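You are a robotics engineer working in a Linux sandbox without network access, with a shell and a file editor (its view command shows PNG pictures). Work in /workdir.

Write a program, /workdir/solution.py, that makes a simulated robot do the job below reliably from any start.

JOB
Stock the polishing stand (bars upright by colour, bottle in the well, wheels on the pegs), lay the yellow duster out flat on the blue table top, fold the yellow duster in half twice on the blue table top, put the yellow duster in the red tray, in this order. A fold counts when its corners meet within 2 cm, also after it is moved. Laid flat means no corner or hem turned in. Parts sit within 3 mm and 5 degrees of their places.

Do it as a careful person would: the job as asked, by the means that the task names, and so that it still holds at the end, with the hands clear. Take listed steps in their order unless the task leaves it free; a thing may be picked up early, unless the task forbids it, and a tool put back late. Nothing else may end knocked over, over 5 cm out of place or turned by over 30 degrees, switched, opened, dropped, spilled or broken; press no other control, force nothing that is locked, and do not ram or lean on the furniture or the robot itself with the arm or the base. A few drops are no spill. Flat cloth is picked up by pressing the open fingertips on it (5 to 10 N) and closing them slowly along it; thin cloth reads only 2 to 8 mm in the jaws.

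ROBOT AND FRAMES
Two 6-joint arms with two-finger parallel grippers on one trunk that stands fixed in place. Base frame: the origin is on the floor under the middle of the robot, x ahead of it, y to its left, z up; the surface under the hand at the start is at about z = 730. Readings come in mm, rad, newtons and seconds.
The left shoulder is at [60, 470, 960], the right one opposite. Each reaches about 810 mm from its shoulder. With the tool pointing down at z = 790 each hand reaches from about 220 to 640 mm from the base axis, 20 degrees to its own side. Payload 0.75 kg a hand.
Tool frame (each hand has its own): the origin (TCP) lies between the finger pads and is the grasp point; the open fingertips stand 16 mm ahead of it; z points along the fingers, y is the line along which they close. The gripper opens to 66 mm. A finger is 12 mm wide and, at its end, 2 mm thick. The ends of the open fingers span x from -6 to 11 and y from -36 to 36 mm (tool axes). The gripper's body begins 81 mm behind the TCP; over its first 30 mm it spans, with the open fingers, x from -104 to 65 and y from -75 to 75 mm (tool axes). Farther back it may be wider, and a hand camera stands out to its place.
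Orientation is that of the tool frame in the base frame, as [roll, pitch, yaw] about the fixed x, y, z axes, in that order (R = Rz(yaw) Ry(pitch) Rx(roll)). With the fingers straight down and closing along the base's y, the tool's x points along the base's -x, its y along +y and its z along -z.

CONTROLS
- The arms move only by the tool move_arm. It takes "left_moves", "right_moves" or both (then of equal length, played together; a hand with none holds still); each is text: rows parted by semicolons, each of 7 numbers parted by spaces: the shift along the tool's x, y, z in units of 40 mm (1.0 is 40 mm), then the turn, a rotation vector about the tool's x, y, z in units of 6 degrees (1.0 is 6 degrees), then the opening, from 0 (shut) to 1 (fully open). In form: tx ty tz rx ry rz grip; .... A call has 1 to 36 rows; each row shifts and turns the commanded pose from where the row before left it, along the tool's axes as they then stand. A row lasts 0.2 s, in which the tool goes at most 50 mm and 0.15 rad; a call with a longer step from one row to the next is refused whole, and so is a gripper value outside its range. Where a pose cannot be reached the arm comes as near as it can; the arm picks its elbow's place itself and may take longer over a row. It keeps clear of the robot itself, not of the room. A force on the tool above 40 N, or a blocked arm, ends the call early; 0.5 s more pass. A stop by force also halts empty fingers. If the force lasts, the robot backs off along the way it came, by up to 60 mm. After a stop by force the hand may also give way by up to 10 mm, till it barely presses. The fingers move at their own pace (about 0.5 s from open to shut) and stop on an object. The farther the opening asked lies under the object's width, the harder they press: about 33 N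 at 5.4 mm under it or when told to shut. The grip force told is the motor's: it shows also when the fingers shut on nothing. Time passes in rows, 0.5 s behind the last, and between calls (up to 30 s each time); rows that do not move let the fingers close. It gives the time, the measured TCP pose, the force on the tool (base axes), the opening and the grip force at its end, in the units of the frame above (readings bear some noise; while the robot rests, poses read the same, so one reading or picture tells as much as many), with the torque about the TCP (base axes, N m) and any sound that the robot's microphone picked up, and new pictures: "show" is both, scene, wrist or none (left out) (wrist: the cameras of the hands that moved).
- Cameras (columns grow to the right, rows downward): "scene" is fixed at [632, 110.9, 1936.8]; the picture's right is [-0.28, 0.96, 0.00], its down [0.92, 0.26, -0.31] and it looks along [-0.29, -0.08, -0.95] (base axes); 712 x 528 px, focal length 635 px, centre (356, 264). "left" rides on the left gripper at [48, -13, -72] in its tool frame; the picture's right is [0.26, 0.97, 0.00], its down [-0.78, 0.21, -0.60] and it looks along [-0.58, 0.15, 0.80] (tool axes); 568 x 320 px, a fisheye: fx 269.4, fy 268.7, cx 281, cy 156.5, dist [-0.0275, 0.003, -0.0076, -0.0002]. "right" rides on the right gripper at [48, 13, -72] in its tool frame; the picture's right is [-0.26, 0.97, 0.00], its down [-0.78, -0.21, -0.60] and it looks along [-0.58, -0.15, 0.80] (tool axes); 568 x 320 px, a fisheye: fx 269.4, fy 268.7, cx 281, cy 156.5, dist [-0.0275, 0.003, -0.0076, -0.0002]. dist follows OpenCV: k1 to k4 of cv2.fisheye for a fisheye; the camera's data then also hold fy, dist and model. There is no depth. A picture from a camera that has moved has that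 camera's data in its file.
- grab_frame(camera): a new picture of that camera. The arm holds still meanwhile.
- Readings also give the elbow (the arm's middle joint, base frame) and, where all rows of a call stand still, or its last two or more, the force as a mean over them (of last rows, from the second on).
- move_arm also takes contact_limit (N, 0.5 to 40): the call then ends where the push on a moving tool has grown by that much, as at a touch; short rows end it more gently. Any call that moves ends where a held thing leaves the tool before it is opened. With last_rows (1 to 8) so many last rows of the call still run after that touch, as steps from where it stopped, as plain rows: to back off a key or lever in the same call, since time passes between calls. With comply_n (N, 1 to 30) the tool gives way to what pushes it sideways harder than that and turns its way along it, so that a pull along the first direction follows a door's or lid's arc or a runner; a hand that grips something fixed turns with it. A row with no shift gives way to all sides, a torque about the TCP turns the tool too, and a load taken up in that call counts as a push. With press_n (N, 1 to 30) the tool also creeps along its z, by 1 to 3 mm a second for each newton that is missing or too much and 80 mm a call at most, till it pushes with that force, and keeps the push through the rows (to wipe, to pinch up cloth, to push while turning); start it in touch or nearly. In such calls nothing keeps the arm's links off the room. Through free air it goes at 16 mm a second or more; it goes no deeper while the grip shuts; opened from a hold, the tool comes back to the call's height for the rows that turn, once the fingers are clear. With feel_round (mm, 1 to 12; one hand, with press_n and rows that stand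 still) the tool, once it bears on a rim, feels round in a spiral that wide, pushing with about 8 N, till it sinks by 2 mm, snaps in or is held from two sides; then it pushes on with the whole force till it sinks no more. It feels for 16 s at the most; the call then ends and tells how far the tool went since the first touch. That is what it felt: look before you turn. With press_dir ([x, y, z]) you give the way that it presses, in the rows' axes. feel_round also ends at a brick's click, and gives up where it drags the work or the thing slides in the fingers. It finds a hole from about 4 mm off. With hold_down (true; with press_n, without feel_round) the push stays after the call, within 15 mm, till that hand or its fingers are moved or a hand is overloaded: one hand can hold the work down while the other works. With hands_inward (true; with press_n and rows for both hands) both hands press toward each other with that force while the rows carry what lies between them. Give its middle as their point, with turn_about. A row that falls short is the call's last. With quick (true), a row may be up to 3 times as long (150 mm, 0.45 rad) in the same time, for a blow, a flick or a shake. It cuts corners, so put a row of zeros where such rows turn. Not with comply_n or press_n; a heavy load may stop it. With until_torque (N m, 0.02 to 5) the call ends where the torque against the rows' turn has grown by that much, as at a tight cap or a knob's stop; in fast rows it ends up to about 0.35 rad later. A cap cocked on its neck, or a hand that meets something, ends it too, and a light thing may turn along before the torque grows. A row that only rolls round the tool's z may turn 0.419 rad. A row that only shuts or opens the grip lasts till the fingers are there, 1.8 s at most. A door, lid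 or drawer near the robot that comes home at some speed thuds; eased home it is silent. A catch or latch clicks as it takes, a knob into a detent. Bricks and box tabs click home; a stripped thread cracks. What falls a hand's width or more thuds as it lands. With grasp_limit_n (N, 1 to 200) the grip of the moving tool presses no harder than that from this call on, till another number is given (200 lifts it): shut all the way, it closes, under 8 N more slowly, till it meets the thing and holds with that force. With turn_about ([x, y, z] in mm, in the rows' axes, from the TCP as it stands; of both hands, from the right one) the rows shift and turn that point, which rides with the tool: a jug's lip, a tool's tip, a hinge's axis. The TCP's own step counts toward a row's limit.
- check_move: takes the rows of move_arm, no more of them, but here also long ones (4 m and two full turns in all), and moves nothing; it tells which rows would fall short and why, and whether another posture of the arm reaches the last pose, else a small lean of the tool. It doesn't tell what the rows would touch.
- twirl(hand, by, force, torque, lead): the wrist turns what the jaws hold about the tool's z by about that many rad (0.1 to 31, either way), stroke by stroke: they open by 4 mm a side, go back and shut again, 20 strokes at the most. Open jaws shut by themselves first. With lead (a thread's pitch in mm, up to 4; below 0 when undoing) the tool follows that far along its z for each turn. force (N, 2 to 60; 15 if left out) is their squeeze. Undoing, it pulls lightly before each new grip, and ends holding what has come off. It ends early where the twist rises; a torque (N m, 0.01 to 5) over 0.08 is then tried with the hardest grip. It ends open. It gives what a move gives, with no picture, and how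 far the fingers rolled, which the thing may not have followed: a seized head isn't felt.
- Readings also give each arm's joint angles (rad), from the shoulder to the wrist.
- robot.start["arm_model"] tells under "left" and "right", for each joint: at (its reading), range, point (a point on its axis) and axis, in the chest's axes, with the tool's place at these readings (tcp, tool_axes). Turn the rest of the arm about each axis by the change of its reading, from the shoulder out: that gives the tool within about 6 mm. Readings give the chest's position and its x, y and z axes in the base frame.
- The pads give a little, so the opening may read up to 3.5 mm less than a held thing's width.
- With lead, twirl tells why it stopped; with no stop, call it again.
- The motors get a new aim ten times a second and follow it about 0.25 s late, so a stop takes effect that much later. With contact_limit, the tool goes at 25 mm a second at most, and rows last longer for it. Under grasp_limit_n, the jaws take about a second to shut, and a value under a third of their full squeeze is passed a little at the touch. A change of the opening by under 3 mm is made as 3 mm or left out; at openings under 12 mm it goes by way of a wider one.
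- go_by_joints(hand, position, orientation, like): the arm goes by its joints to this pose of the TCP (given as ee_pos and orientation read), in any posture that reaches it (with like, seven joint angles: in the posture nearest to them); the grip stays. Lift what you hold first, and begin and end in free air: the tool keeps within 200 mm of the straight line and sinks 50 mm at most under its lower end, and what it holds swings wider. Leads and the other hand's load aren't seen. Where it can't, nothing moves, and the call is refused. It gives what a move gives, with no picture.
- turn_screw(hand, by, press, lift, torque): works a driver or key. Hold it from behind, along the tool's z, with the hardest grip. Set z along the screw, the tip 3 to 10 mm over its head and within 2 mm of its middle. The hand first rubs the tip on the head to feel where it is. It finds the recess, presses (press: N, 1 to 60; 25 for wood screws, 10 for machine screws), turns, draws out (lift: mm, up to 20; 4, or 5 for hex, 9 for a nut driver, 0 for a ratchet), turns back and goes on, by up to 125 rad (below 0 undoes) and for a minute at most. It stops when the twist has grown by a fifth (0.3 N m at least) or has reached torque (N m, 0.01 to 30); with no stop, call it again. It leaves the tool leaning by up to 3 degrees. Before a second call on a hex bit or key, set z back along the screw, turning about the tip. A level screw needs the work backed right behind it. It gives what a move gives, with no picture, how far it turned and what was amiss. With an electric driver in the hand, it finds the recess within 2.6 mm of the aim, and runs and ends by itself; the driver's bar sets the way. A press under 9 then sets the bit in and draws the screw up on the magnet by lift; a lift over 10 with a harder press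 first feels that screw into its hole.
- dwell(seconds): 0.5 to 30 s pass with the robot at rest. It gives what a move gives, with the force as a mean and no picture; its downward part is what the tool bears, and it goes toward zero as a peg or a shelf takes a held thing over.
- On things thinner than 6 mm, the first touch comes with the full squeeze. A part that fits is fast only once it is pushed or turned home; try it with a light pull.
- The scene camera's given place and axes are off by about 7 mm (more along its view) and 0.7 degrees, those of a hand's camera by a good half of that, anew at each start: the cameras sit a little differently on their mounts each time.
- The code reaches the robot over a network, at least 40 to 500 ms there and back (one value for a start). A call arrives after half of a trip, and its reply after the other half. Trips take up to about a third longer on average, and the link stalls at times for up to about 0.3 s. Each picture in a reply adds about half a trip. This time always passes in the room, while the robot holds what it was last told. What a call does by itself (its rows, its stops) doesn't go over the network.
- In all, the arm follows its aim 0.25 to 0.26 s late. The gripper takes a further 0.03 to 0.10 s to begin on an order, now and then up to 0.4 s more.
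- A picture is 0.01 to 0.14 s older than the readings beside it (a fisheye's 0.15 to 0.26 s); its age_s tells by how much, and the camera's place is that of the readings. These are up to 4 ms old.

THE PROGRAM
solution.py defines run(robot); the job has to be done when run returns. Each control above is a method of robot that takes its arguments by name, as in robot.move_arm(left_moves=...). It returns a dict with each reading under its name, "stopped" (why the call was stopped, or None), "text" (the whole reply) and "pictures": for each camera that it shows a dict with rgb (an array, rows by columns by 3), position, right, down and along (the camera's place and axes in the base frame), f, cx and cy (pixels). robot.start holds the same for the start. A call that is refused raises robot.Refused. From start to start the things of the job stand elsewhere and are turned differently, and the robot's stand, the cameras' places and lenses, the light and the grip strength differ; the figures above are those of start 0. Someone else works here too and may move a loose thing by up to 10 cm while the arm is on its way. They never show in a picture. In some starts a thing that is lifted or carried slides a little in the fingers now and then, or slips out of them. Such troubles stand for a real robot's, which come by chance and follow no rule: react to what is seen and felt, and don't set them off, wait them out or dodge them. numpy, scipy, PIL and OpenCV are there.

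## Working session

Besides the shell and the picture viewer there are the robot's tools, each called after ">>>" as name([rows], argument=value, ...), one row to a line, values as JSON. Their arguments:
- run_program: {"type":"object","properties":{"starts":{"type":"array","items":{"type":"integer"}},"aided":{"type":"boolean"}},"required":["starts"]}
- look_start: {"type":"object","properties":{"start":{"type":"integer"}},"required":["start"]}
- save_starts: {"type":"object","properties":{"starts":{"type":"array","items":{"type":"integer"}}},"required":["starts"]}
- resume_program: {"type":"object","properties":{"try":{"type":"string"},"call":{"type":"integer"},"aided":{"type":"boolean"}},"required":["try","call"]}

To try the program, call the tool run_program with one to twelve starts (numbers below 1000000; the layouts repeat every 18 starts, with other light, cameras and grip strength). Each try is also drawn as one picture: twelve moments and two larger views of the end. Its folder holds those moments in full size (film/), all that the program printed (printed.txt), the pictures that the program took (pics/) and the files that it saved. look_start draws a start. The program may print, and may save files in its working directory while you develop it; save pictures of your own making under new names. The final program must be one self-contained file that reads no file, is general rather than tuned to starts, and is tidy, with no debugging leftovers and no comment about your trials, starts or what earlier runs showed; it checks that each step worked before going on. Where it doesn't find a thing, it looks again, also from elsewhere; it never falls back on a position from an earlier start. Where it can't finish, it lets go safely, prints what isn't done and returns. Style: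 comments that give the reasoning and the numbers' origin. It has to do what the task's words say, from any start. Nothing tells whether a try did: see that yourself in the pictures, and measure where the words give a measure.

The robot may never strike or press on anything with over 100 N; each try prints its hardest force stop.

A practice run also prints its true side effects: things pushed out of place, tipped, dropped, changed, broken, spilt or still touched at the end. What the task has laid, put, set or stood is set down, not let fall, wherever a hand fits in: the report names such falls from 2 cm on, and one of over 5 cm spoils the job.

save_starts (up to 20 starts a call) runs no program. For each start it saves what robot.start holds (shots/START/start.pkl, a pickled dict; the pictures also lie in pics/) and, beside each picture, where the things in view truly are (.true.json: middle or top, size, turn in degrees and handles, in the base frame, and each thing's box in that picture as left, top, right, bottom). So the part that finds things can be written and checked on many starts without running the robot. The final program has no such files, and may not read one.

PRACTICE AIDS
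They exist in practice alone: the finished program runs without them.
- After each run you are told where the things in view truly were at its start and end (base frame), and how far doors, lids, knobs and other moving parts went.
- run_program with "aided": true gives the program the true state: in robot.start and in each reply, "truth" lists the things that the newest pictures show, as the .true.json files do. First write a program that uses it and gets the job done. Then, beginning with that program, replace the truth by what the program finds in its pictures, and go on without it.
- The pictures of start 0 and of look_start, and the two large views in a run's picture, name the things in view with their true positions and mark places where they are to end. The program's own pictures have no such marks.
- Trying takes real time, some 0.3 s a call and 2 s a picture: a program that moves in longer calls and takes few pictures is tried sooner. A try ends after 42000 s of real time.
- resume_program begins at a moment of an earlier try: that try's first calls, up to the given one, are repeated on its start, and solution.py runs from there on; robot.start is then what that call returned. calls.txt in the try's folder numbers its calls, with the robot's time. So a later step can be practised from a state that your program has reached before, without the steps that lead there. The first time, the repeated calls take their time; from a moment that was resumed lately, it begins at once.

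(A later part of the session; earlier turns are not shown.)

>>> resume_program(try="013_start0", call=199, aided=true)

```text
start 0: the program ran to its end; ended at 561 s after 40 calls; force stops 0; side effects: none; picture: runs/016_start0/film.png
truly, at the start (base frame, mm): compound bar middle [380.0, -221.0, 766.0], turned -118.0 degrees; compound bar middle [386.0, -277.0, 766.0], turned 44.0 degrees; compound bar middle [316.0, 28.0, 766.0], turned 109.0 degrees; felt wheel middle [332.0, -69.0, 739.0], turned 58.0 degrees; felt wheel middle [305.0, -216.0, 739.0], turned 76.0 degrees; felt wheel middle [303.0, -331.0, 739.0], turned 110.0 degrees; polish bottle middle [433.0, -381.0, 770.0], turned -48.0 degrees; yellow duster middle [505.0, 97.0, 750.0], its own corners [[527.0, 59.0, 731.0], [508.0, -37.0, 733.0], [458.0, 104.0, 799.0], [561.0, 197.0, 731.0]], 30% lying open; blue table top top [493.0, 80.0, 730.0], turned 90.0 degrees; red tray top [450.0, 375.0, 734.0], turned 90.0 degrees; red tray middle [450.0, 375.0, 742.0], turned -90.0 degrees
truly, at the end (base frame, mm): compound bar middle [562.0, -142.0, 774.0], turned -91.0 degrees; compound bar middle [562.0, -202.0, 774.0], turned 91.0 degrees; compound bar middle [562.0, -261.0, 774.0], turned 91.0 degrees; felt wheel middle [500.0, -230.0, 747.0], turned 11.0 degrees; felt wheel middle [499.0, -314.0, 747.0], turned 56.0 degrees; felt wheel middle [500.0, -146.0, 747.0], turned 102.0 degrees; polish bottle middle [561.0, -330.0, 778.0], turned -3.0 degrees; yellow duster middle [498.0, 74.0, 741.0], its own corners [[521.0, 235.0, 749.0], [353.0, 87.0, 731.0], [507.0, 15.0, 731.0], [489.0, -27.0, 736.0]], 37% lying open; blue table top top [493.0, 80.0, 730.0], turned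 90.0 degrees; red tray top [450.0, 375.0, 734.0], turned 90.0 degrees; brown spares box left lid wing middle [332.0, -685.0, 731.0], turned to 0.0 degrees (shut 90.0, open 0.0); white tray middle [192.0, 682.0, 740.0], turned 0.0 degrees; brown spares box lid middle [428.0, -688.0, 731.0], turned to 0.0 degrees (shut 90.0, open 0.0); brown spares box lid flap middle [428.0, -587.0, 731.0], turned to 0.0 degrees (shut 90.0, open 0.0); brown spares box left back ear middle [322.0, -795.0, 731.0], turned to 0.0 degrees (shut 90.0, open 0.0); clothes brush middle [202.0, 870.0, 778.0], turned 14.0 degrees
truly, parts that move: brown spares box left lid wing turns from 90 (shut) to 0 (open) degrees: 0 at the start, 0 to 0 on the way, 0 at the end; brown spares box lid turns from 90 (shut) to 0 (open) degrees: 0 at the start, 0 to 0 on the way, 0 at the end; brown spares box lid flap turns from 90 (shut) to 0 (open) degrees: 0 at the start, 0 to 0 on the way, 0 at the end; brown spares box left back ear turns from 90 (shut) to 0 (open) degrees: 0 at the start, 0 to 0 on the way, 0 at the end; brown spares box back wall turns from 90 (shut) to 0 (open) degrees: -0 at the start, -0 to -0 on the way, -0 at the end; brown spares box right lid wing turns from 90 (shut) to 0 (open) degrees: 0 at the start, 0 to 0 on the way, 0 at the end
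```

>>> resume_program(try="013_start3", call=207, aided=true)

```text
start 3: the program ran to its end; ended at 488 s after 22 calls; force stops 0; side effects: none; picture: runs/017_start3/film.png
truly, at the start (base frame, mm): compound bar middle [408.0, 40.0, 766.0], turned 84.0 degrees; compound bar middle [397.0, -142.0, 766.0], turned -137.0 degrees; compound bar middle [400.0, 148.0, 766.0], turned -72.0 degrees; felt wheel middle [334.0, 77.0, 739.0], turned -100.0 degrees; felt wheel middle [392.0, -36.0, 739.0], turned 82.0 degrees; felt wheel middle [315.0, -138.0, 739.0], turned 66.0 degrees; polish bottle middle [335.0, -211.0, 770.0], turned -3.0 degrees; yellow duster middle [527.0, 267.0, 745.0], its own corners [[549.0, 229.0, 731.0], [515.0, 124.0, 733.0], [478.0, 260.0, 764.0], [602.0, 371.0, 731.0]], 30% lying open; blue table top top [492.0, 230.0, 730.0], turned 90.0 degrees; red tray top [450.0, 525.0, 734.0], turned 90.0 degrees; red tray middle [450.0, 525.0, 742.0], turned -90.0 degrees
truly, at the end (base frame, mm): compound bar middle [562.0, 9.0, 774.0], turned 92.0 degrees; compound bar middle [562.0, -52.0, 774.0], turned 92.0 degrees; compound bar middle [562.0, -112.0, 774.0], turned -89.0 degrees; felt wheel middle [500.0, -163.0, 747.0], turned -133.0 degrees; felt wheel middle [500.0, -80.0, 747.0], turned 55.0 degrees; felt wheel middle [501.0, 4.0, 747.0], turned 104.0 degrees; polish bottle middle [559.0, -180.0, 778.0], turned 4.0 degrees; yellow duster middle [418.0, 262.0, 739.0], its own corners [[379.0, 133.0, 731.0], [345.0, 105.0, 734.0], [415.0, 356.0, 731.0], [471.0, 387.0, 732.0]], 37% lying open; blue table top top [492.0, 230.0, 730.0], turned 90.0 degrees; red tray top [450.0, 525.0, 734.0], turned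 90.0 degrees; brown spares box left back ear middle [322.0, -645.0, 731.0], turned to 0.0 degrees (shut 90.0, open 0.0); brown spares box left lid wing middle [332.0, -535.0, 731.0], turned to 0.0 degrees (shut 90.0, open 0.0); brown spares box left side middle [322.0, -757.0, 731.0], turned to 0.0 degrees (shut 90.0, open 0.0); brown spares box back wall middle [428.0, -645.0, 731.0], turned to -0.0 degrees (shut 90.0, open 0.0); red tray middle [450.0, 525.0, 742.0], turned -90.0 degrees; brown spares box lid middle [428.0, -538.0, 731.0], turned to 0.0 degrees (shut 90.0, open 0.0)
truly, parts that move: brown spares box left back ear turns from 90 (shut) to 0 (open) degrees: 0 at the start, 0 to 0 on the way, 0 at the end; brown spares box left lid wing turns from 90 (shut) to 0 (open) degrees: 0 at the start, 0 to 0 on the way, 0 at the end; brown spares box left side turns from 90 (shut) to 0 (open) degrees: 0 at the start, 0 to 0 on the way, 0 at the end; brown spares box back wall turns from 90 (shut) to 0 (open) degrees: -0 at the start, -0 to -0 on the way, -0 at the end; brown spares box lid turns from 90 (shut) to 0 (open) degrees: 0 at the start, 0 to 0 on the way, 0 at the end
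```

```bash
cd /workdir && cat runs/016_start0/out.txt | cut -c1-260; echo; cat runs/017_start3/out.txt | cut -c1-260; python3 dev/sv.py 4 016:all 017:all
```

```text
[0 0s 1w] resumed /workdir/runs/013_start0/ck199.pkl 0.37
[200 0s 2w] start CLOTH [[527, 59, 1], [508, -37, 3], [458, 104, 69], [561, 197, 1]] sides [98, 164, 155, 142] top 69.00 open 0.30
[200 0s 2w] bed [412.7  83.4]
[204 440s 13w] pressed left [ 2.6 -1.4  5.1] [-6.9  8.6  9. ] lean 25.00
[205 448s 30w] pinched left [ 6.3 -2.   4.9] [-0.8  0.6  8.7] 4.60
[209 461s 60w] trailed CLOTH [[375, 138, 1], [411, 298, 73], [297, 109, 5], [401, 6, 2]] sides [179, 231, 146, 135] top 93.00 open 0.35
[209 461s 60w] END [426.    3.1] 55.00 6.71 300.63
[213 473s 88w] pressed right [2.5 3.8 5.8] [-5.8 -8.6  9. ] lean 10.00
[214 486s 131w] pinched right [4.1 6.8 5.9] [0.8 0.9 8.5] 4.50
[214 486s 131w] CHECKPOINT 
[216 493s 151w] tauten 284.63 311.19 [-8.1  2.1 -2.6]
[217 496s 158w] tauten 311.19 336.61 [-7.6  0.7 -1.6]
[218 499s 165w] tauten 336.61 349.27 [-9.4 -1.1 -2.3]
[219 499s 166w] tent CLOTH [[368, 182, 52], [475, 311, 228], [252, 209, 240], [272, 25, 185]] sides [243, 246, 193, 227] top 248.00 open 0.26
[224 514s 198w] triangle CLOTH [[337, 193, 1], [549, 178, 19], [333, 48, 6], [338, -49, 3]] sides [213, 252, 97, 242] top 37.00 open 0.38
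[224 514s 198w] APEX [334.6 192.8] 84.94 1.13 0.36
[228 524s 224w] pressed left [ 1.9 -2.5  2.4] [-4.7  5.4 10.1] lean 0.00
[229 532s 249w] pinched left [ 3.2 -4.5  2.3] [-2.4  1.5  9.7] 2.90
[229 532s 249w] CHECKPOINT 
[231 540s 267w] tauten 230.64 251.48 [ 4.2 -6.4  2.8]
[232 543s 274w] tauten 251.48 267.90 [ 3.4 -7.3  1. ]
[233 543s 276w] sheet CLOTH [[234, 260, 301], [278, 110, 75], [250, 94, 327], [235, -19, 252]] sides [275, 254, 136, 283] top 327.00 open 0.14
[235 550s 299w] laid CLOTH [[504, 227, 9], [353, 87, 1], [506, 16, 1], [491, -29, 5]] sides [206, 169, 48, 256] top 43.00 open 0.35
[239 560s 315w] end CLOTH [[521, 235, 19], [353, 87, 1], [507, 15, 1], [489, -27, 6]] sides [225, 170, 46, 264] top 45.00 open 0.37
[239 560s 315w] RECT [[476.8342544673438, 249.01362939581486], [343.13119991871, 96.24794958810405], [509.281379984225, -49.16944138954919], [642.9844345328588, 103.59623841816163]] [203.  220.8 203.  220.8] 88.27 173.96
[239 560s 315w] CHECKPOINT 

[0 0s 0w] resumed /workdir/runs/013_start3/ck207.pkl 0.39
[208 0s 1w] start CLOTH [[549, 229, 1], [515, 124, 3], [478, 260, 34], [602, 371, 1]] sides [110, 144, 170, 152] top 45.00 open 0.30
[208 0s 1w] bed [412.4 211.4]
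[212 426s 13w] pressed left [ 3.8 -0.5  6. ] [-4.1  0.9  9.1] lean 0.00
[213 433s 29w] pinched left [ 4.2 -0.8  5.9] [-2.7  0.7  9.8] 2.70
[217 448s 61w] trailed CLOTH [[377, 84, 1], [358, 56, 1], [422, 297, 1], [486, 331, 1]] sides [34, 249, 72, 270] top 85.00 open 0.37
[217 448s 61w] END [355.7  53.7] 91.12 1.41 303.59
[221 459s 81w] pressed right [3.5 2.5 5.5] [-5.6 -8.7  8.3] lean 15.00
[222 467s 95w] pinched right [3.7 5.9 5.8] [-1.9 -3.2  9.2] 2.40
[222 467s 95w] CHECKPOINT 
[223 469s 100w] STOP stopped in row 5 (right hand): the held thing left the tool; the comma
[224 469s 101w] tent CLOTH [[379, 135, 1], [346, 105, 8], [405, 364, 1], [460, 389, 44]] sides [45, 266, 74, 270] top 151.00 open 0.35
[229 487s 133w] end CLOTH [[379, 133, 1], [345, 105, 4], [415, 356, 1], [471, 387, 2]] sides [44, 261, 64, 270] top 43.00 open 0.37
[229 487s 133w] RECT [[369.8217399797721, 386.9500830926155], [330.31346393450065, 125.7469336887939], [461.6418500302921, 105.88286182635639], [501.15012607556355, 367.086011230178]] [264.2 132.8 264.2 132.8] 36.25 176.09
[229 487s 133w] CHECKPOINT 
```

View /workdir/v/a.png

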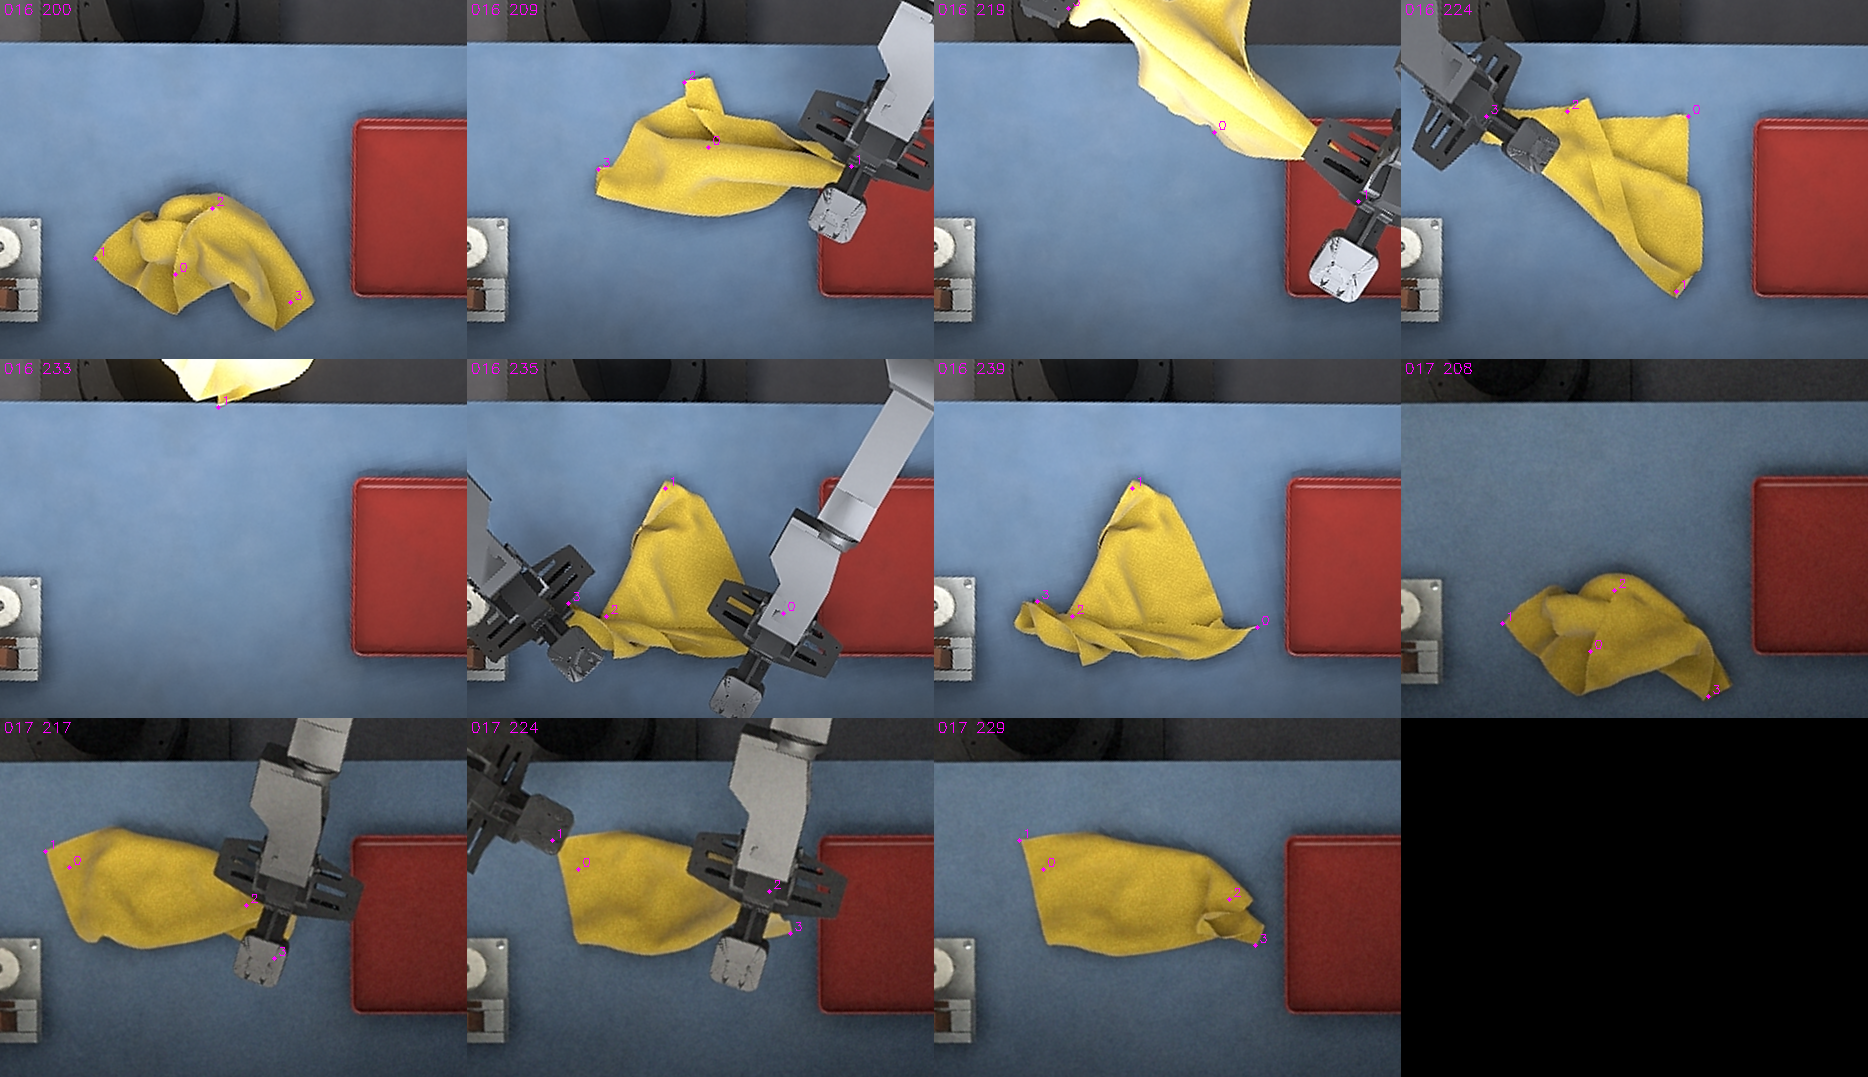

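```bash
cd /workdir && ls runs/016_start0/film runs/016_start0 | head -60; cat mont.py; cat dev/off.py
```

```text
runs/016_start0:
calls.txt
ck214.pkl
ck229.pkl
ck239.pkl
film
film.png
out.txt
pics
printed.txt
solution.py
v200.pkl
v209.pkl
v219.pkl
v224.pkl
v233.pkl
v235.pkl
v239.pkl

runs/016_start0/film:
00_427s.png
01_428s.png
02_428s.png
03_454s.png
04_462s.png
05_490s.png
06_514s.png
07_543s.png
08_544s.png
09_551s.png
10_561s.png
11_561s.png
import sys,cv2,numpy as np
def mont(ims,cols=2,scale=1.,out='v/a.png',labels=None):
    ims=[cv2.imread(i) if isinstance(i,str) else np.ascontiguousarray(i[:,:,::-1]) for i in ims]
    h=max(i.shape[0] for i in ims);w=max(i.shape[1] for i in ims)
    rows=-(-len(ims)//cols);H,W=int(h*scale),int(w*scale)
    m=np.zeros((rows*H,cols*W,3),np.uint8)
    for k,i in enumerate(ims):
        i=cv2.resize(i,None,fx=scale,fy=scale,interpolation=cv2.INTER_CUBIC if scale>1 else cv2.INTER_AREA)[:H,:W].copy()
        if labels: cv2.putText(i,str(labels[k]),(3,14),0,.5,(255,0,255),1)
        m[k//cols*H:k//cols*H+i.shape[0],k%cols*W:k%cols*W+i.shape[1]]=i
    cv2.imwrite(out,m)
if __name__=='__main__':
    f=sys.argv[3:]
    mont(f,int(sys.argv[1]),float(sys.argv[2]),labels=[x.split('/')[-1][:-4] for x in f])
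from lib import *
import lib,pickle,glob,sys
sys.path.insert(0,'/workdir')
from mont import mont
np.set_printoptions(suppress=True,precision=1,linewidth=220)
def load(f):
    d=pickle.load(open(f,'rb'));L=d['lens']
    pic=dict(rgb=d['rgb'],f=L['focal'][0],fy=L['focal'][1],cx=L['centre'][0],cy=L['centre'][1],dist=L['dist'])
    v=View(pic,Pose(d['p'],d['R']));v.clear=np.unpackbits(d['clear'])[:v.clear.size].reshape(v.clear.shape)>0;v.reference=d['ref'];v.d=d;v.name=d['name'];v.truth=d['truth']
    v.hands={k:Pose(p,R) for k,(p,R,w) in d['hands'].items()}
    return v
def img(v,s=1): return cv2.resize(v.rgb.astype(np.uint8),None,fx=s,fy=s,interpolation=cv2.INTER_CUBIC)
def dots(im,px,s=1,c=(255,0,255),r=1):
    for u in np.atleast_2d(px):
        if abs(u).max()<5000: cv2.circle(im,tuple(((u+.5)*s-.5).round().astype(int).tolist()),r,c,-1)
    return im
def show(ims,cols=2,s=1,labels=None,out='/workdir/v/a.png'): mont(ims,cols,s,out,labels)
```

View /workdir/runs/016_start0/film.png

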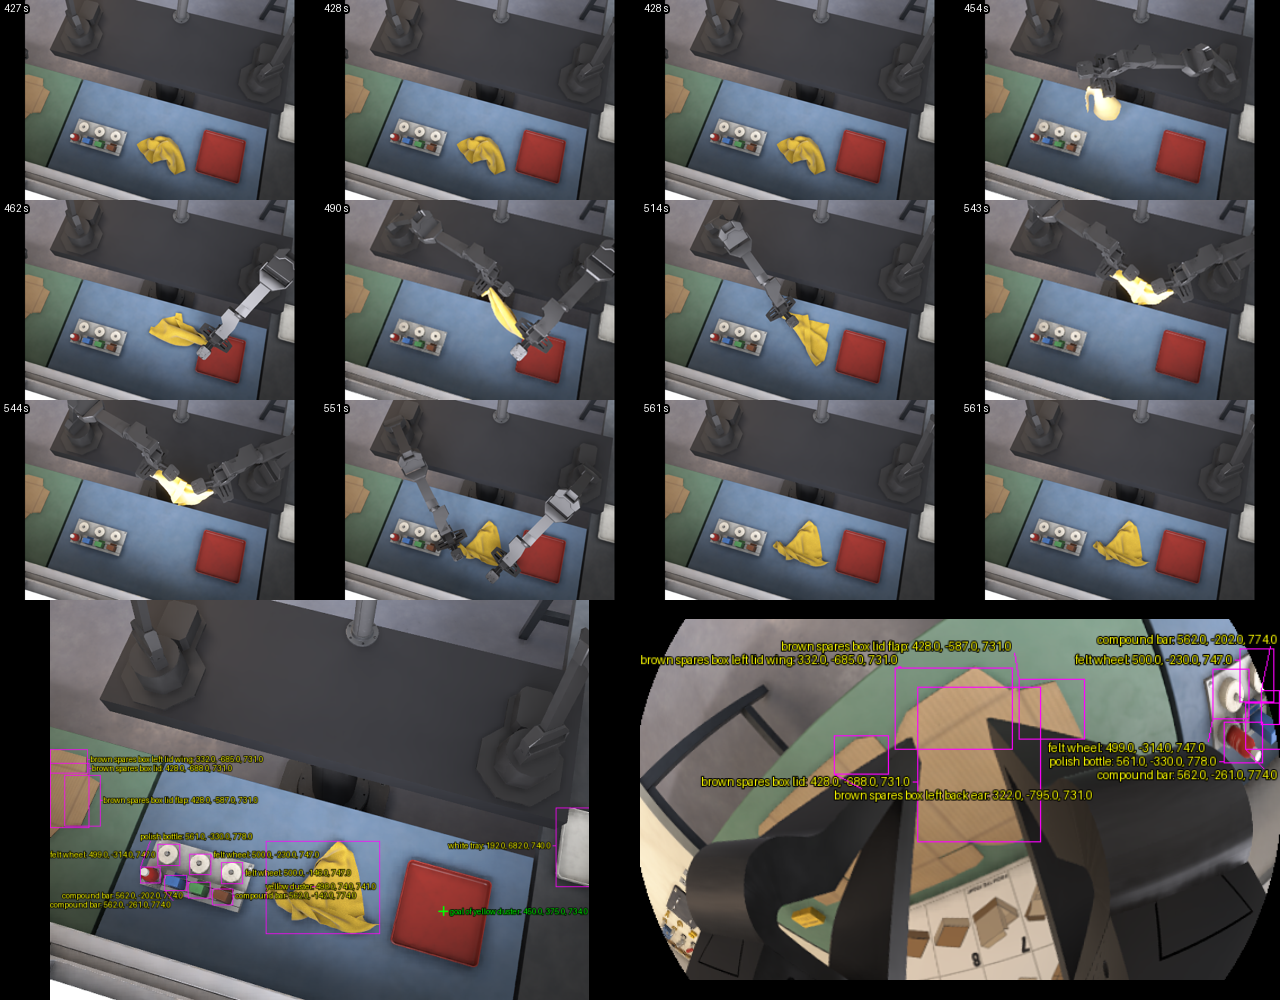

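```bash
cd /workdir && cat > dev/t16.py <<'EOF'
import sys,json,glob; sys.path.insert(0,'/workdir/dev')
from off import *
ims=[]
for s in range(18):
    d=pickle.load(open('/workdir/shots/%d/start.pkl'%s,'rb')); pic=d['pictures']['scene']
    v=View(pic,given_pose(pic))
    tr=json.load(open(glob.glob('/workdir/shots/%d/pics/*scene.true.json'%s)[0]))
    tr=tr if isinstance(tr,list) else tr.get('things',tr)
    t=[t for t in tr if t['name']=='yellow duster']
    if not t: continue
    t=t[0]; c=np.array(t['own_corners']); m=np.array(t['middle'])
    res=1.0
    xs=np.arange(m[0]-140,m[0]+140,res); ys=np.arange(m[1]-155,m[1]+155,res)
    P=np.stack([*np.meshgrid(xs,ys,indexing='ij'),np.full((len(xs),len(ys)),735.)],-1)
    px=v.project(P).astype(np.float32)
    im=cv2.remap(v.rgb.astype(np.uint8),px[...,0],px[...,1],cv2.INTER_CUBIC)
    for k,cc in enumerate(c):
        q=v.lift(v.project(cc),5); u=(int((q[1]-ys[0])/res),int((q[0]-xs[0])/res))
        cv2.circle(im,u,2,(255,0,255),-1); cv2.putText(im,'%d:%d'%(k,cc[2]-730),(u[0]+4,u[1]-3),0,.4,(255,0,255),1)
    ims.append(im)
    if s==0: print(t)
show(ims,6,1,list(range(18)))
EOF
python3 dev/t16.py
```

```text
Traceback (most recent call last):
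  File "/workdir/dev/t16.py", line 11, in <module>
    t=t[0]; c=np.array(t['own_corners']); m=np.array(t['middle'])
                                                     ~^^^^^^^^^^
KeyError: 'middle'
```

View /workdir/v/a.png

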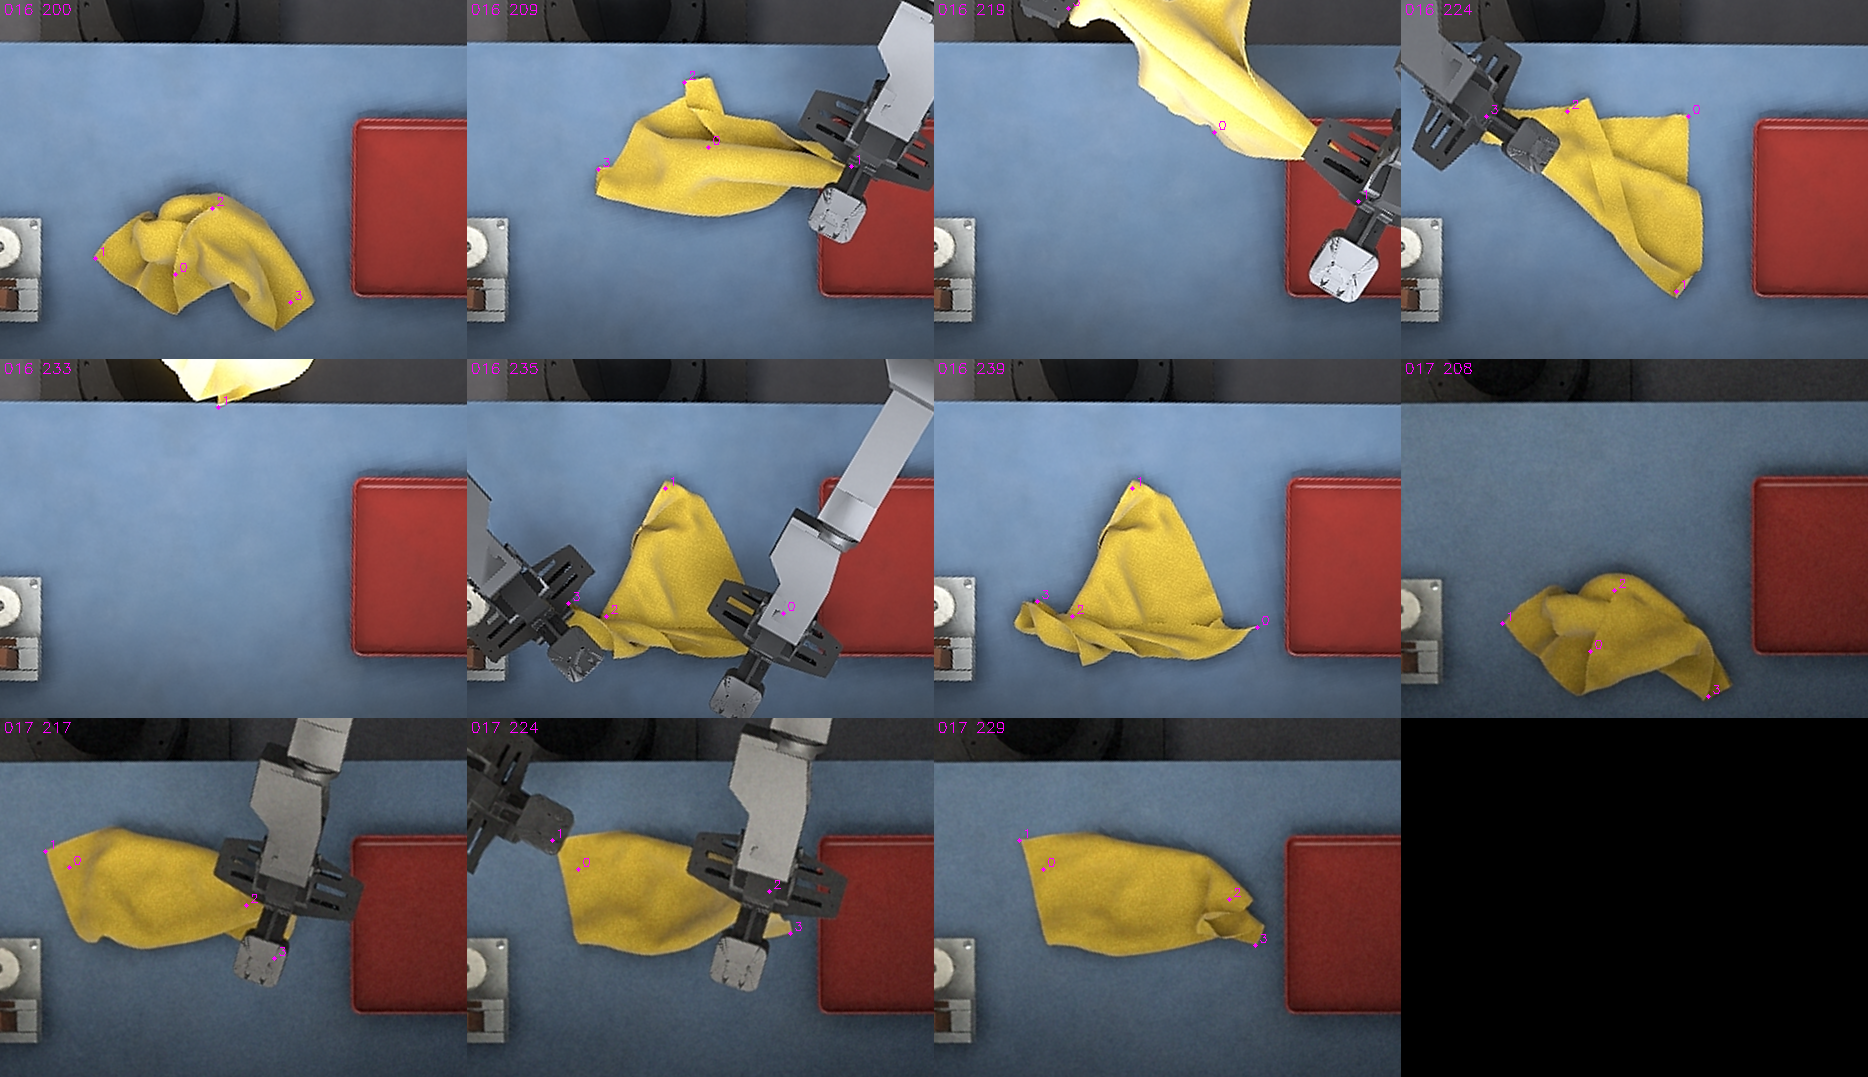

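```bash
cd /workdir && sed -i "s/m=np.array(t\['middle'\])/m=c.mean(0)/" dev/t16.py && python3 dev/t16.py
```

```text
{'name': 'yellow duster', 'centre': [505.0, 97.0, 750.0], 'corners': [[442.0, 60.0, 760.0], [508.0, -37.0, 733.0], [595.0, 180.0, 740.0], [557.0, 225.0, 731.0]], 'top_z': 799.0, 'own_corners': [[527.0, 59.0, 731.0], [508.0, -37.0, 733.0], [458.0, 104.0, 799.0], [561.0, 197.0, 731.0]], 'lies_open': 0.3, 'box': [295, 359, 425, 461]}
```

View /workdir/v/a.png

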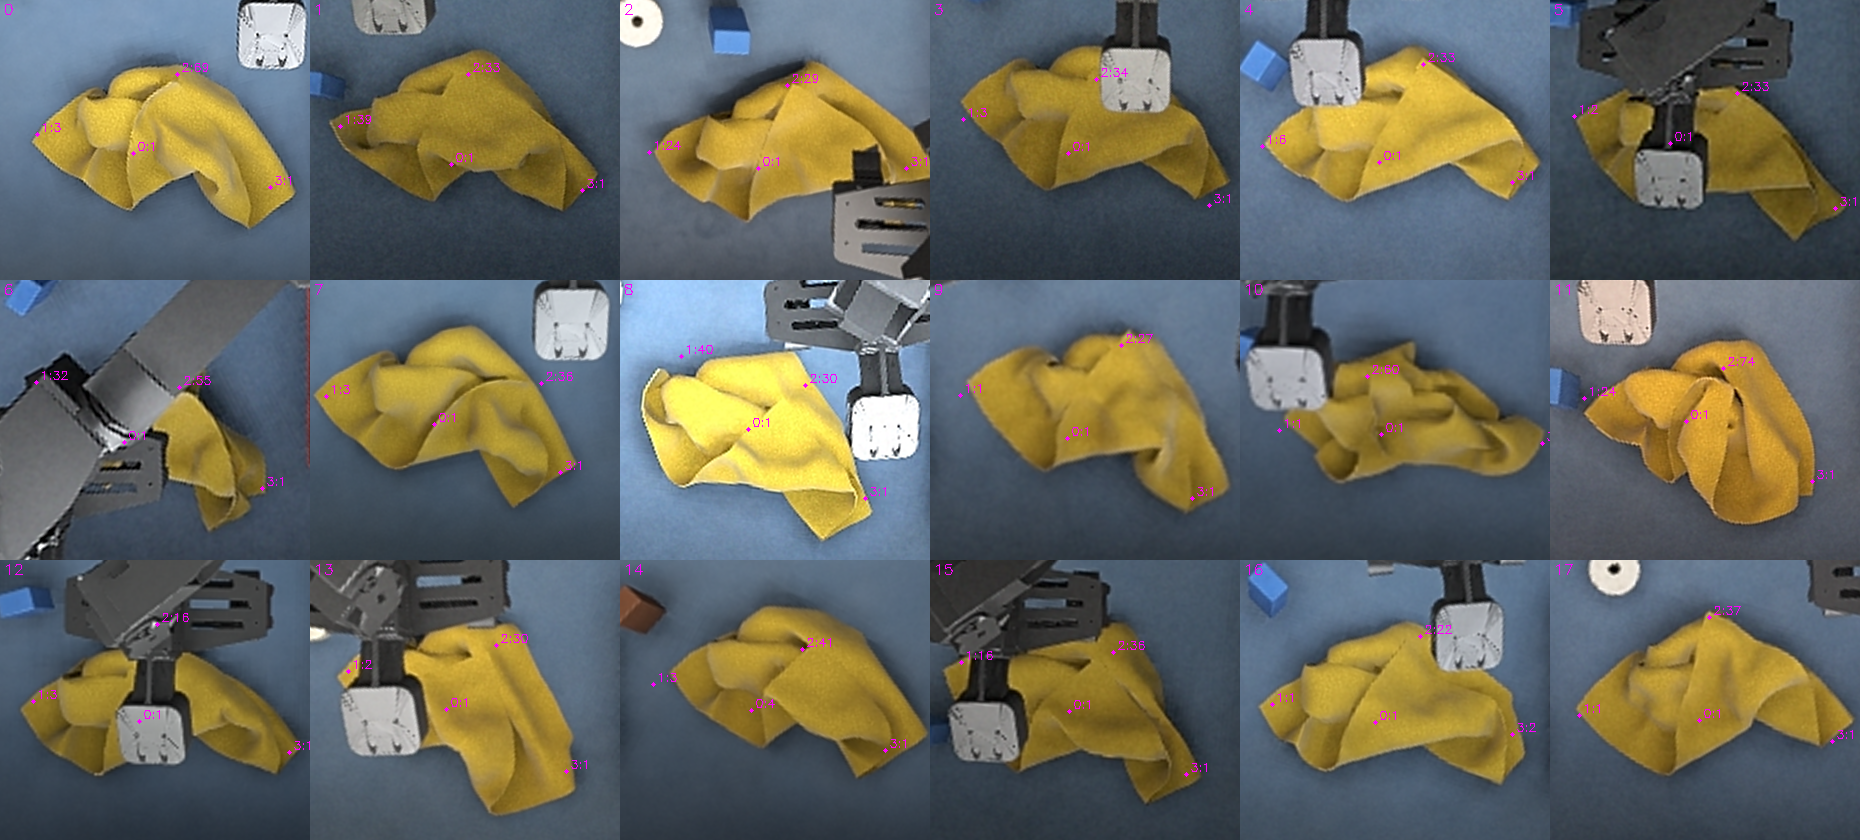

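```bash
cd /workdir
echo 016_start0/ck229.pkl >> dev/resume.txt
cat > dev/main_d3.py <<'EOF'
def quick(w, steps, arms):
    rows = {arm: [(np.array(s, float), np.zeros(3), 0, arm.side) for s in steps] for arm in arms}
    return w.send(rows, dict(quick=True))
def run(robot):
    w = restore(Spreader, robot, resumed(robot))
    try:
        across, edge = np.array([0.0, 1.0]), SIDE / 2
        apart = w.hoist(w.bed, across, -60, SIDE + 55)
        cloth_truth(w, 'sheet'); w.look(w.left); w.look(w.right)
        w.carry(w.both(w.bed, across, apart - 25, (-60, SIDE + 55)))
        quick(w, [(0,0,60),(0,0,-120),(0,0,120),(0,0,-120),(0,0,120),(0,0,-60),(0,0,0),(0,0,0)], w.arms)
        cloth_truth(w, 'vertical shake!'); note(w.left.width, w.right.width)
        quick(w, [(50,0,0),(-100,0,0),(100,0,0),(-100,0,0),(100,0,0),(-50,0,0),(0,0,0),(0,0,0)], w.arms)
        cloth_truth(w, 'level shake!'); note(w.left.width, w.right.width)
        quick(w, [(0,0,100),(0,0,0),(0,0,-140),(0,0,0),(0,0,140),(0,0,0),(0,0,-140),(0,0,0),(0,0,40)], w.arms)
        cloth_truth(w, 'slow shake!'); note(w.left.width, w.right.width)
        w.look(w.left)
        w.let_go(w.right); w.park(w.right)
        w.carry({w.left: [at(w.bed + (-30, 0), 400)]})
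        cloth_truth(w, 'one hand!')
        goal = Pose((300, -220, 950), hand_turn(75 * DEG, 45 * DEG)); note(w.right.room(goal))
        w.play({w.right: w.right.swing(goal)}, {w.right: 66}); w.look(w.right)
        quick(w, [(0,0,60),(0,0,-120),(0,0,120),(0,0,-120),(0,0,120),(0,0,-60),(0,0,0),(0,0,0)], [w.left])
        cloth_truth(w, 'one hand shake!'); w.look(w.right)
        checkpoint(w)
    except Exception:
        note(traceback.format_exc())
EOF
python3 build.py dev/main_d3.py
```

```text
(no output)
```

>>> resume_program(try="016_start0", call=229, aided=true)

```text
start 0: the program ran to its end; ended at 574 s after 24 calls; force stops 0; side effects: duster is still touched; picture: runs/018_start0/film.png
truly, at the start (base frame, mm): compound bar middle [380.0, -221.0, 766.0], turned -118.0 degrees; compound bar middle [386.0, -277.0, 766.0], turned 44.0 degrees; compound bar middle [316.0, 28.0, 766.0], turned 109.0 degrees; felt wheel middle [332.0, -69.0, 739.0], turned 58.0 degrees; felt wheel middle [305.0, -216.0, 739.0], turned 76.0 degrees; felt wheel middle [303.0, -331.0, 739.0], turned 110.0 degrees; polish bottle middle [433.0, -381.0, 770.0], turned -48.0 degrees; yellow duster middle [505.0, 97.0, 750.0], its own corners [[527.0, 59.0, 731.0], [508.0, -37.0, 733.0], [458.0, 104.0, 799.0], [561.0, 197.0, 731.0]], 30% lying open; blue table top top [493.0, 80.0, 730.0], turned 90.0 degrees; red tray top [450.0, 375.0, 734.0], turned 90.0 degrees; red tray middle [450.0, 375.0, 742.0], turned -90.0 degrees
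truly, at the end (base frame, mm): compound bar middle [562.0, -142.0, 774.0], turned -91.0 degrees; compound bar middle [562.0, -202.0, 774.0], turned 91.0 degrees; compound bar middle [562.0, -261.0, 774.0], turned 91.0 degrees; felt wheel middle [500.0, -230.0, 747.0], turned 11.0 degrees; felt wheel middle [499.0, -314.0, 747.0], turned 56.0 degrees; felt wheel middle [500.0, -146.0, 747.0], turned 102.0 degrees; polish bottle middle [561.0, -330.0, 778.0], turned -3.0 degrees; yellow duster middle [386.0, 68.0, 988.0], its own corners [[358.0, 104.0, 1167.0], [386.0, 114.0, 918.0], [369.0, 44.0, 795.0], [434.0, 86.0, 929.0]], 13% lying open; blue table top top [493.0, 80.0, 730.0], turned 90.0 degrees; red tray top [450.0, 375.0, 734.0], turned 90.0 degrees; brown spares box lid flap middle [428.0, -587.0, 731.0], turned to 0.0 degrees (shut 90.0, open 0.0)
truly, parts that move: brown spares box left lid wing turns from 90 (shut) to 0 (open) degrees: 0 at the start, 0 to 0 on the way, 0 at the end; brown spares box lid turns from 90 (shut) to 0 (open) degrees: 0 at the start, 0 to 0 on the way, 0 at the end; brown spares box lid flap turns from 90 (shut) to 0 (open) degrees: 0 at the start, 0 to 0 on the way, 0 at the end; brown spares box left back ear turns from 90 (shut) to 0 (open) degrees: 0 at the start, 0 to 0 on the way, 0 at the end; brown spares box back wall turns from 90 (shut) to 0 (open) degrees: -0 at the start, -0 to -0 on the way, -0 at the end; brown spares box right lid wing turns from 90 (shut) to 0 (open) degrees: 0 at the start, 0 to 0 on the way, 0 at the end; brown spares box right back ear turns from 90 (shut) to 0 (open) degrees: 0 at the start, 0 to 0 on the way, 0 at the end
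```

```bash
cd /workdir && cat runs/018_start0/out.txt | cut -c1-220; ls runs/018_start0/*.pkl | tr '\n' ' '; cat > dev/raw.py <<'EOF'
"""python3 dev/raw.py cols scale run:nums : raw pictures (scene cropped round the cloth)"""
import sys; sys.path.insert(0,'/workdir/dev')
from off import *
ims=[];labels=[]
for a in sys.argv[3:]:
    run,nums=a.split(':'); d=glob.glob('/workdir/runs/%s*'%run)[0]
    fs=sorted(glob.glob(d+'/v*.pkl')) if nums=='all' else [d+'/v%03d.pkl'%int(n) for n in nums.split(',')]
    for f in fs:
        v=load(f); labels.append(run+' '+f[-7:-4]); im=img(v)
        for t in v.truth or []:
            if t['name']=='yellow duster':
                for k,c in enumerate(t['own_corners']):
                    u=v.project(np.array(c)); dots(im,u,r=2); cv2.putText(im,str(k),(int(u[0])+4,int(u[1])-3),0,.4,(255,0,255),1)
        if v.name=='scene':
            tx,ty=v.d['given']['table'][:2]; u=v.project(np.array([380,ty,800.])).astype(int)
            x0=int(np.clip(u[0]-190,0,712-380)); y0=int(np.clip(u[1]-107,0,528-214)); im=cv2.resize(im[y0:y0+214,x0:x0+380],(568,320),interpolation=cv2.INTER_CUBIC)
        ims.append(im)
show(ims,int(sys.argv[1]),float(sys.argv[2]),labels)
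EOF
python3 dev/raw.py 4 0.7 018:all
```

```text
[0 0s 241w] resumed /workdir/runs/016_start0/ck229.pkl 0.37
[231 540s 262w] tauten 227.19 255.51 [ 7.3 -7.5  3.2]
[232 544s 268w] tauten 255.51 265.75 [ 6.9 -7.8  3.1]
[233 544s 269w] sheet CLOTH [[339, 259, 329], [396, 116, 105], [354, 103, 351], [347, -10, 276]] sides [272, 250, 136, 274] top 351.00 open 0.14
[237 549s 280w] TEXT right hand out of reach, approached as far as the arm can: row 1 (row 1: the arm is stretched; short by 35.0 mm and 0.0 rad)
[238 549s 282w] vertical shake! CLOTH [[341, 226, 384], [386, 114, 140], [411, 78, 373], [355, -34, 319]] sides [272, 237, 136, 268] top 388.00 open 0.13
[238 549s 282w] 2.70 2.40
[239 551s 285w] TEXT right hand out of reach, approached as far as the arm can: row 1 (row 1: the arm is stretched; short by 44.0 mm and 0.0 rad)
[240 551s 286w] level shake! CLOTH [[391, 224, 384], [393, 105, 142], [440, 52, 378], [355, -34, 320]] sides [270, 246, 134, 268] top 388.00 open 0.15
[240 551s 286w] 2.70 2.40
[241 553s 290w] TEXT left hand out of reach, approached as far as the arm can: row 1 (row 1: joint 5 at its end (1 is at the shoulder); short by 61.0 mm and 0.0 rad) / right hand out of reach, approached as far as the ar
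[242 553s 291w] slow shake! CLOTH [[393, 223, 424], [427, 124, 169], [438, 0, 378], [351, -25, 323]] sides [276, 243, 106, 271] top 428.00 open 0.14
[242 553s 291w] 2.70 2.40
[248 565s 318w] one hand! CLOTH [[360, 101, 401], [393, 121, 154], [368, 51, 27], [440, 92, 164]] sides [250, 147, 160, 250] top 414.00 open 0.13
[248 565s 318w] 0.33
[251 572s 331w] TEXT left hand out of reach, approached as far as the arm can: row 1 (row 1: the arm is stretched; short by 31.0 mm and 0.0 rad)
[252 572s 333w] one hand shake! CLOTH [[358, 104, 437], [385, 114, 188], [366, 47, 65], [432, 88, 199]] sides [251, 141, 155, 250] top 450.00 open 0.13
[253 572s 334w] CHECKPOINT 
runs/018_start0/ck253.pkl runs/018_start0/v233.pkl runs/018_start0/v234.pkl runs/018_start0/v235.pkl runs/018_start0/v238.pkl runs/018_start0/v240.pkl runs/018_start0/v242.pkl runs/018_start0/v243.pkl runs/018_start0/v248.pkl runs/018_start0/v250.pkl runs/018_start0/v252.pkl runs/018_start0/v253.pkl 
```

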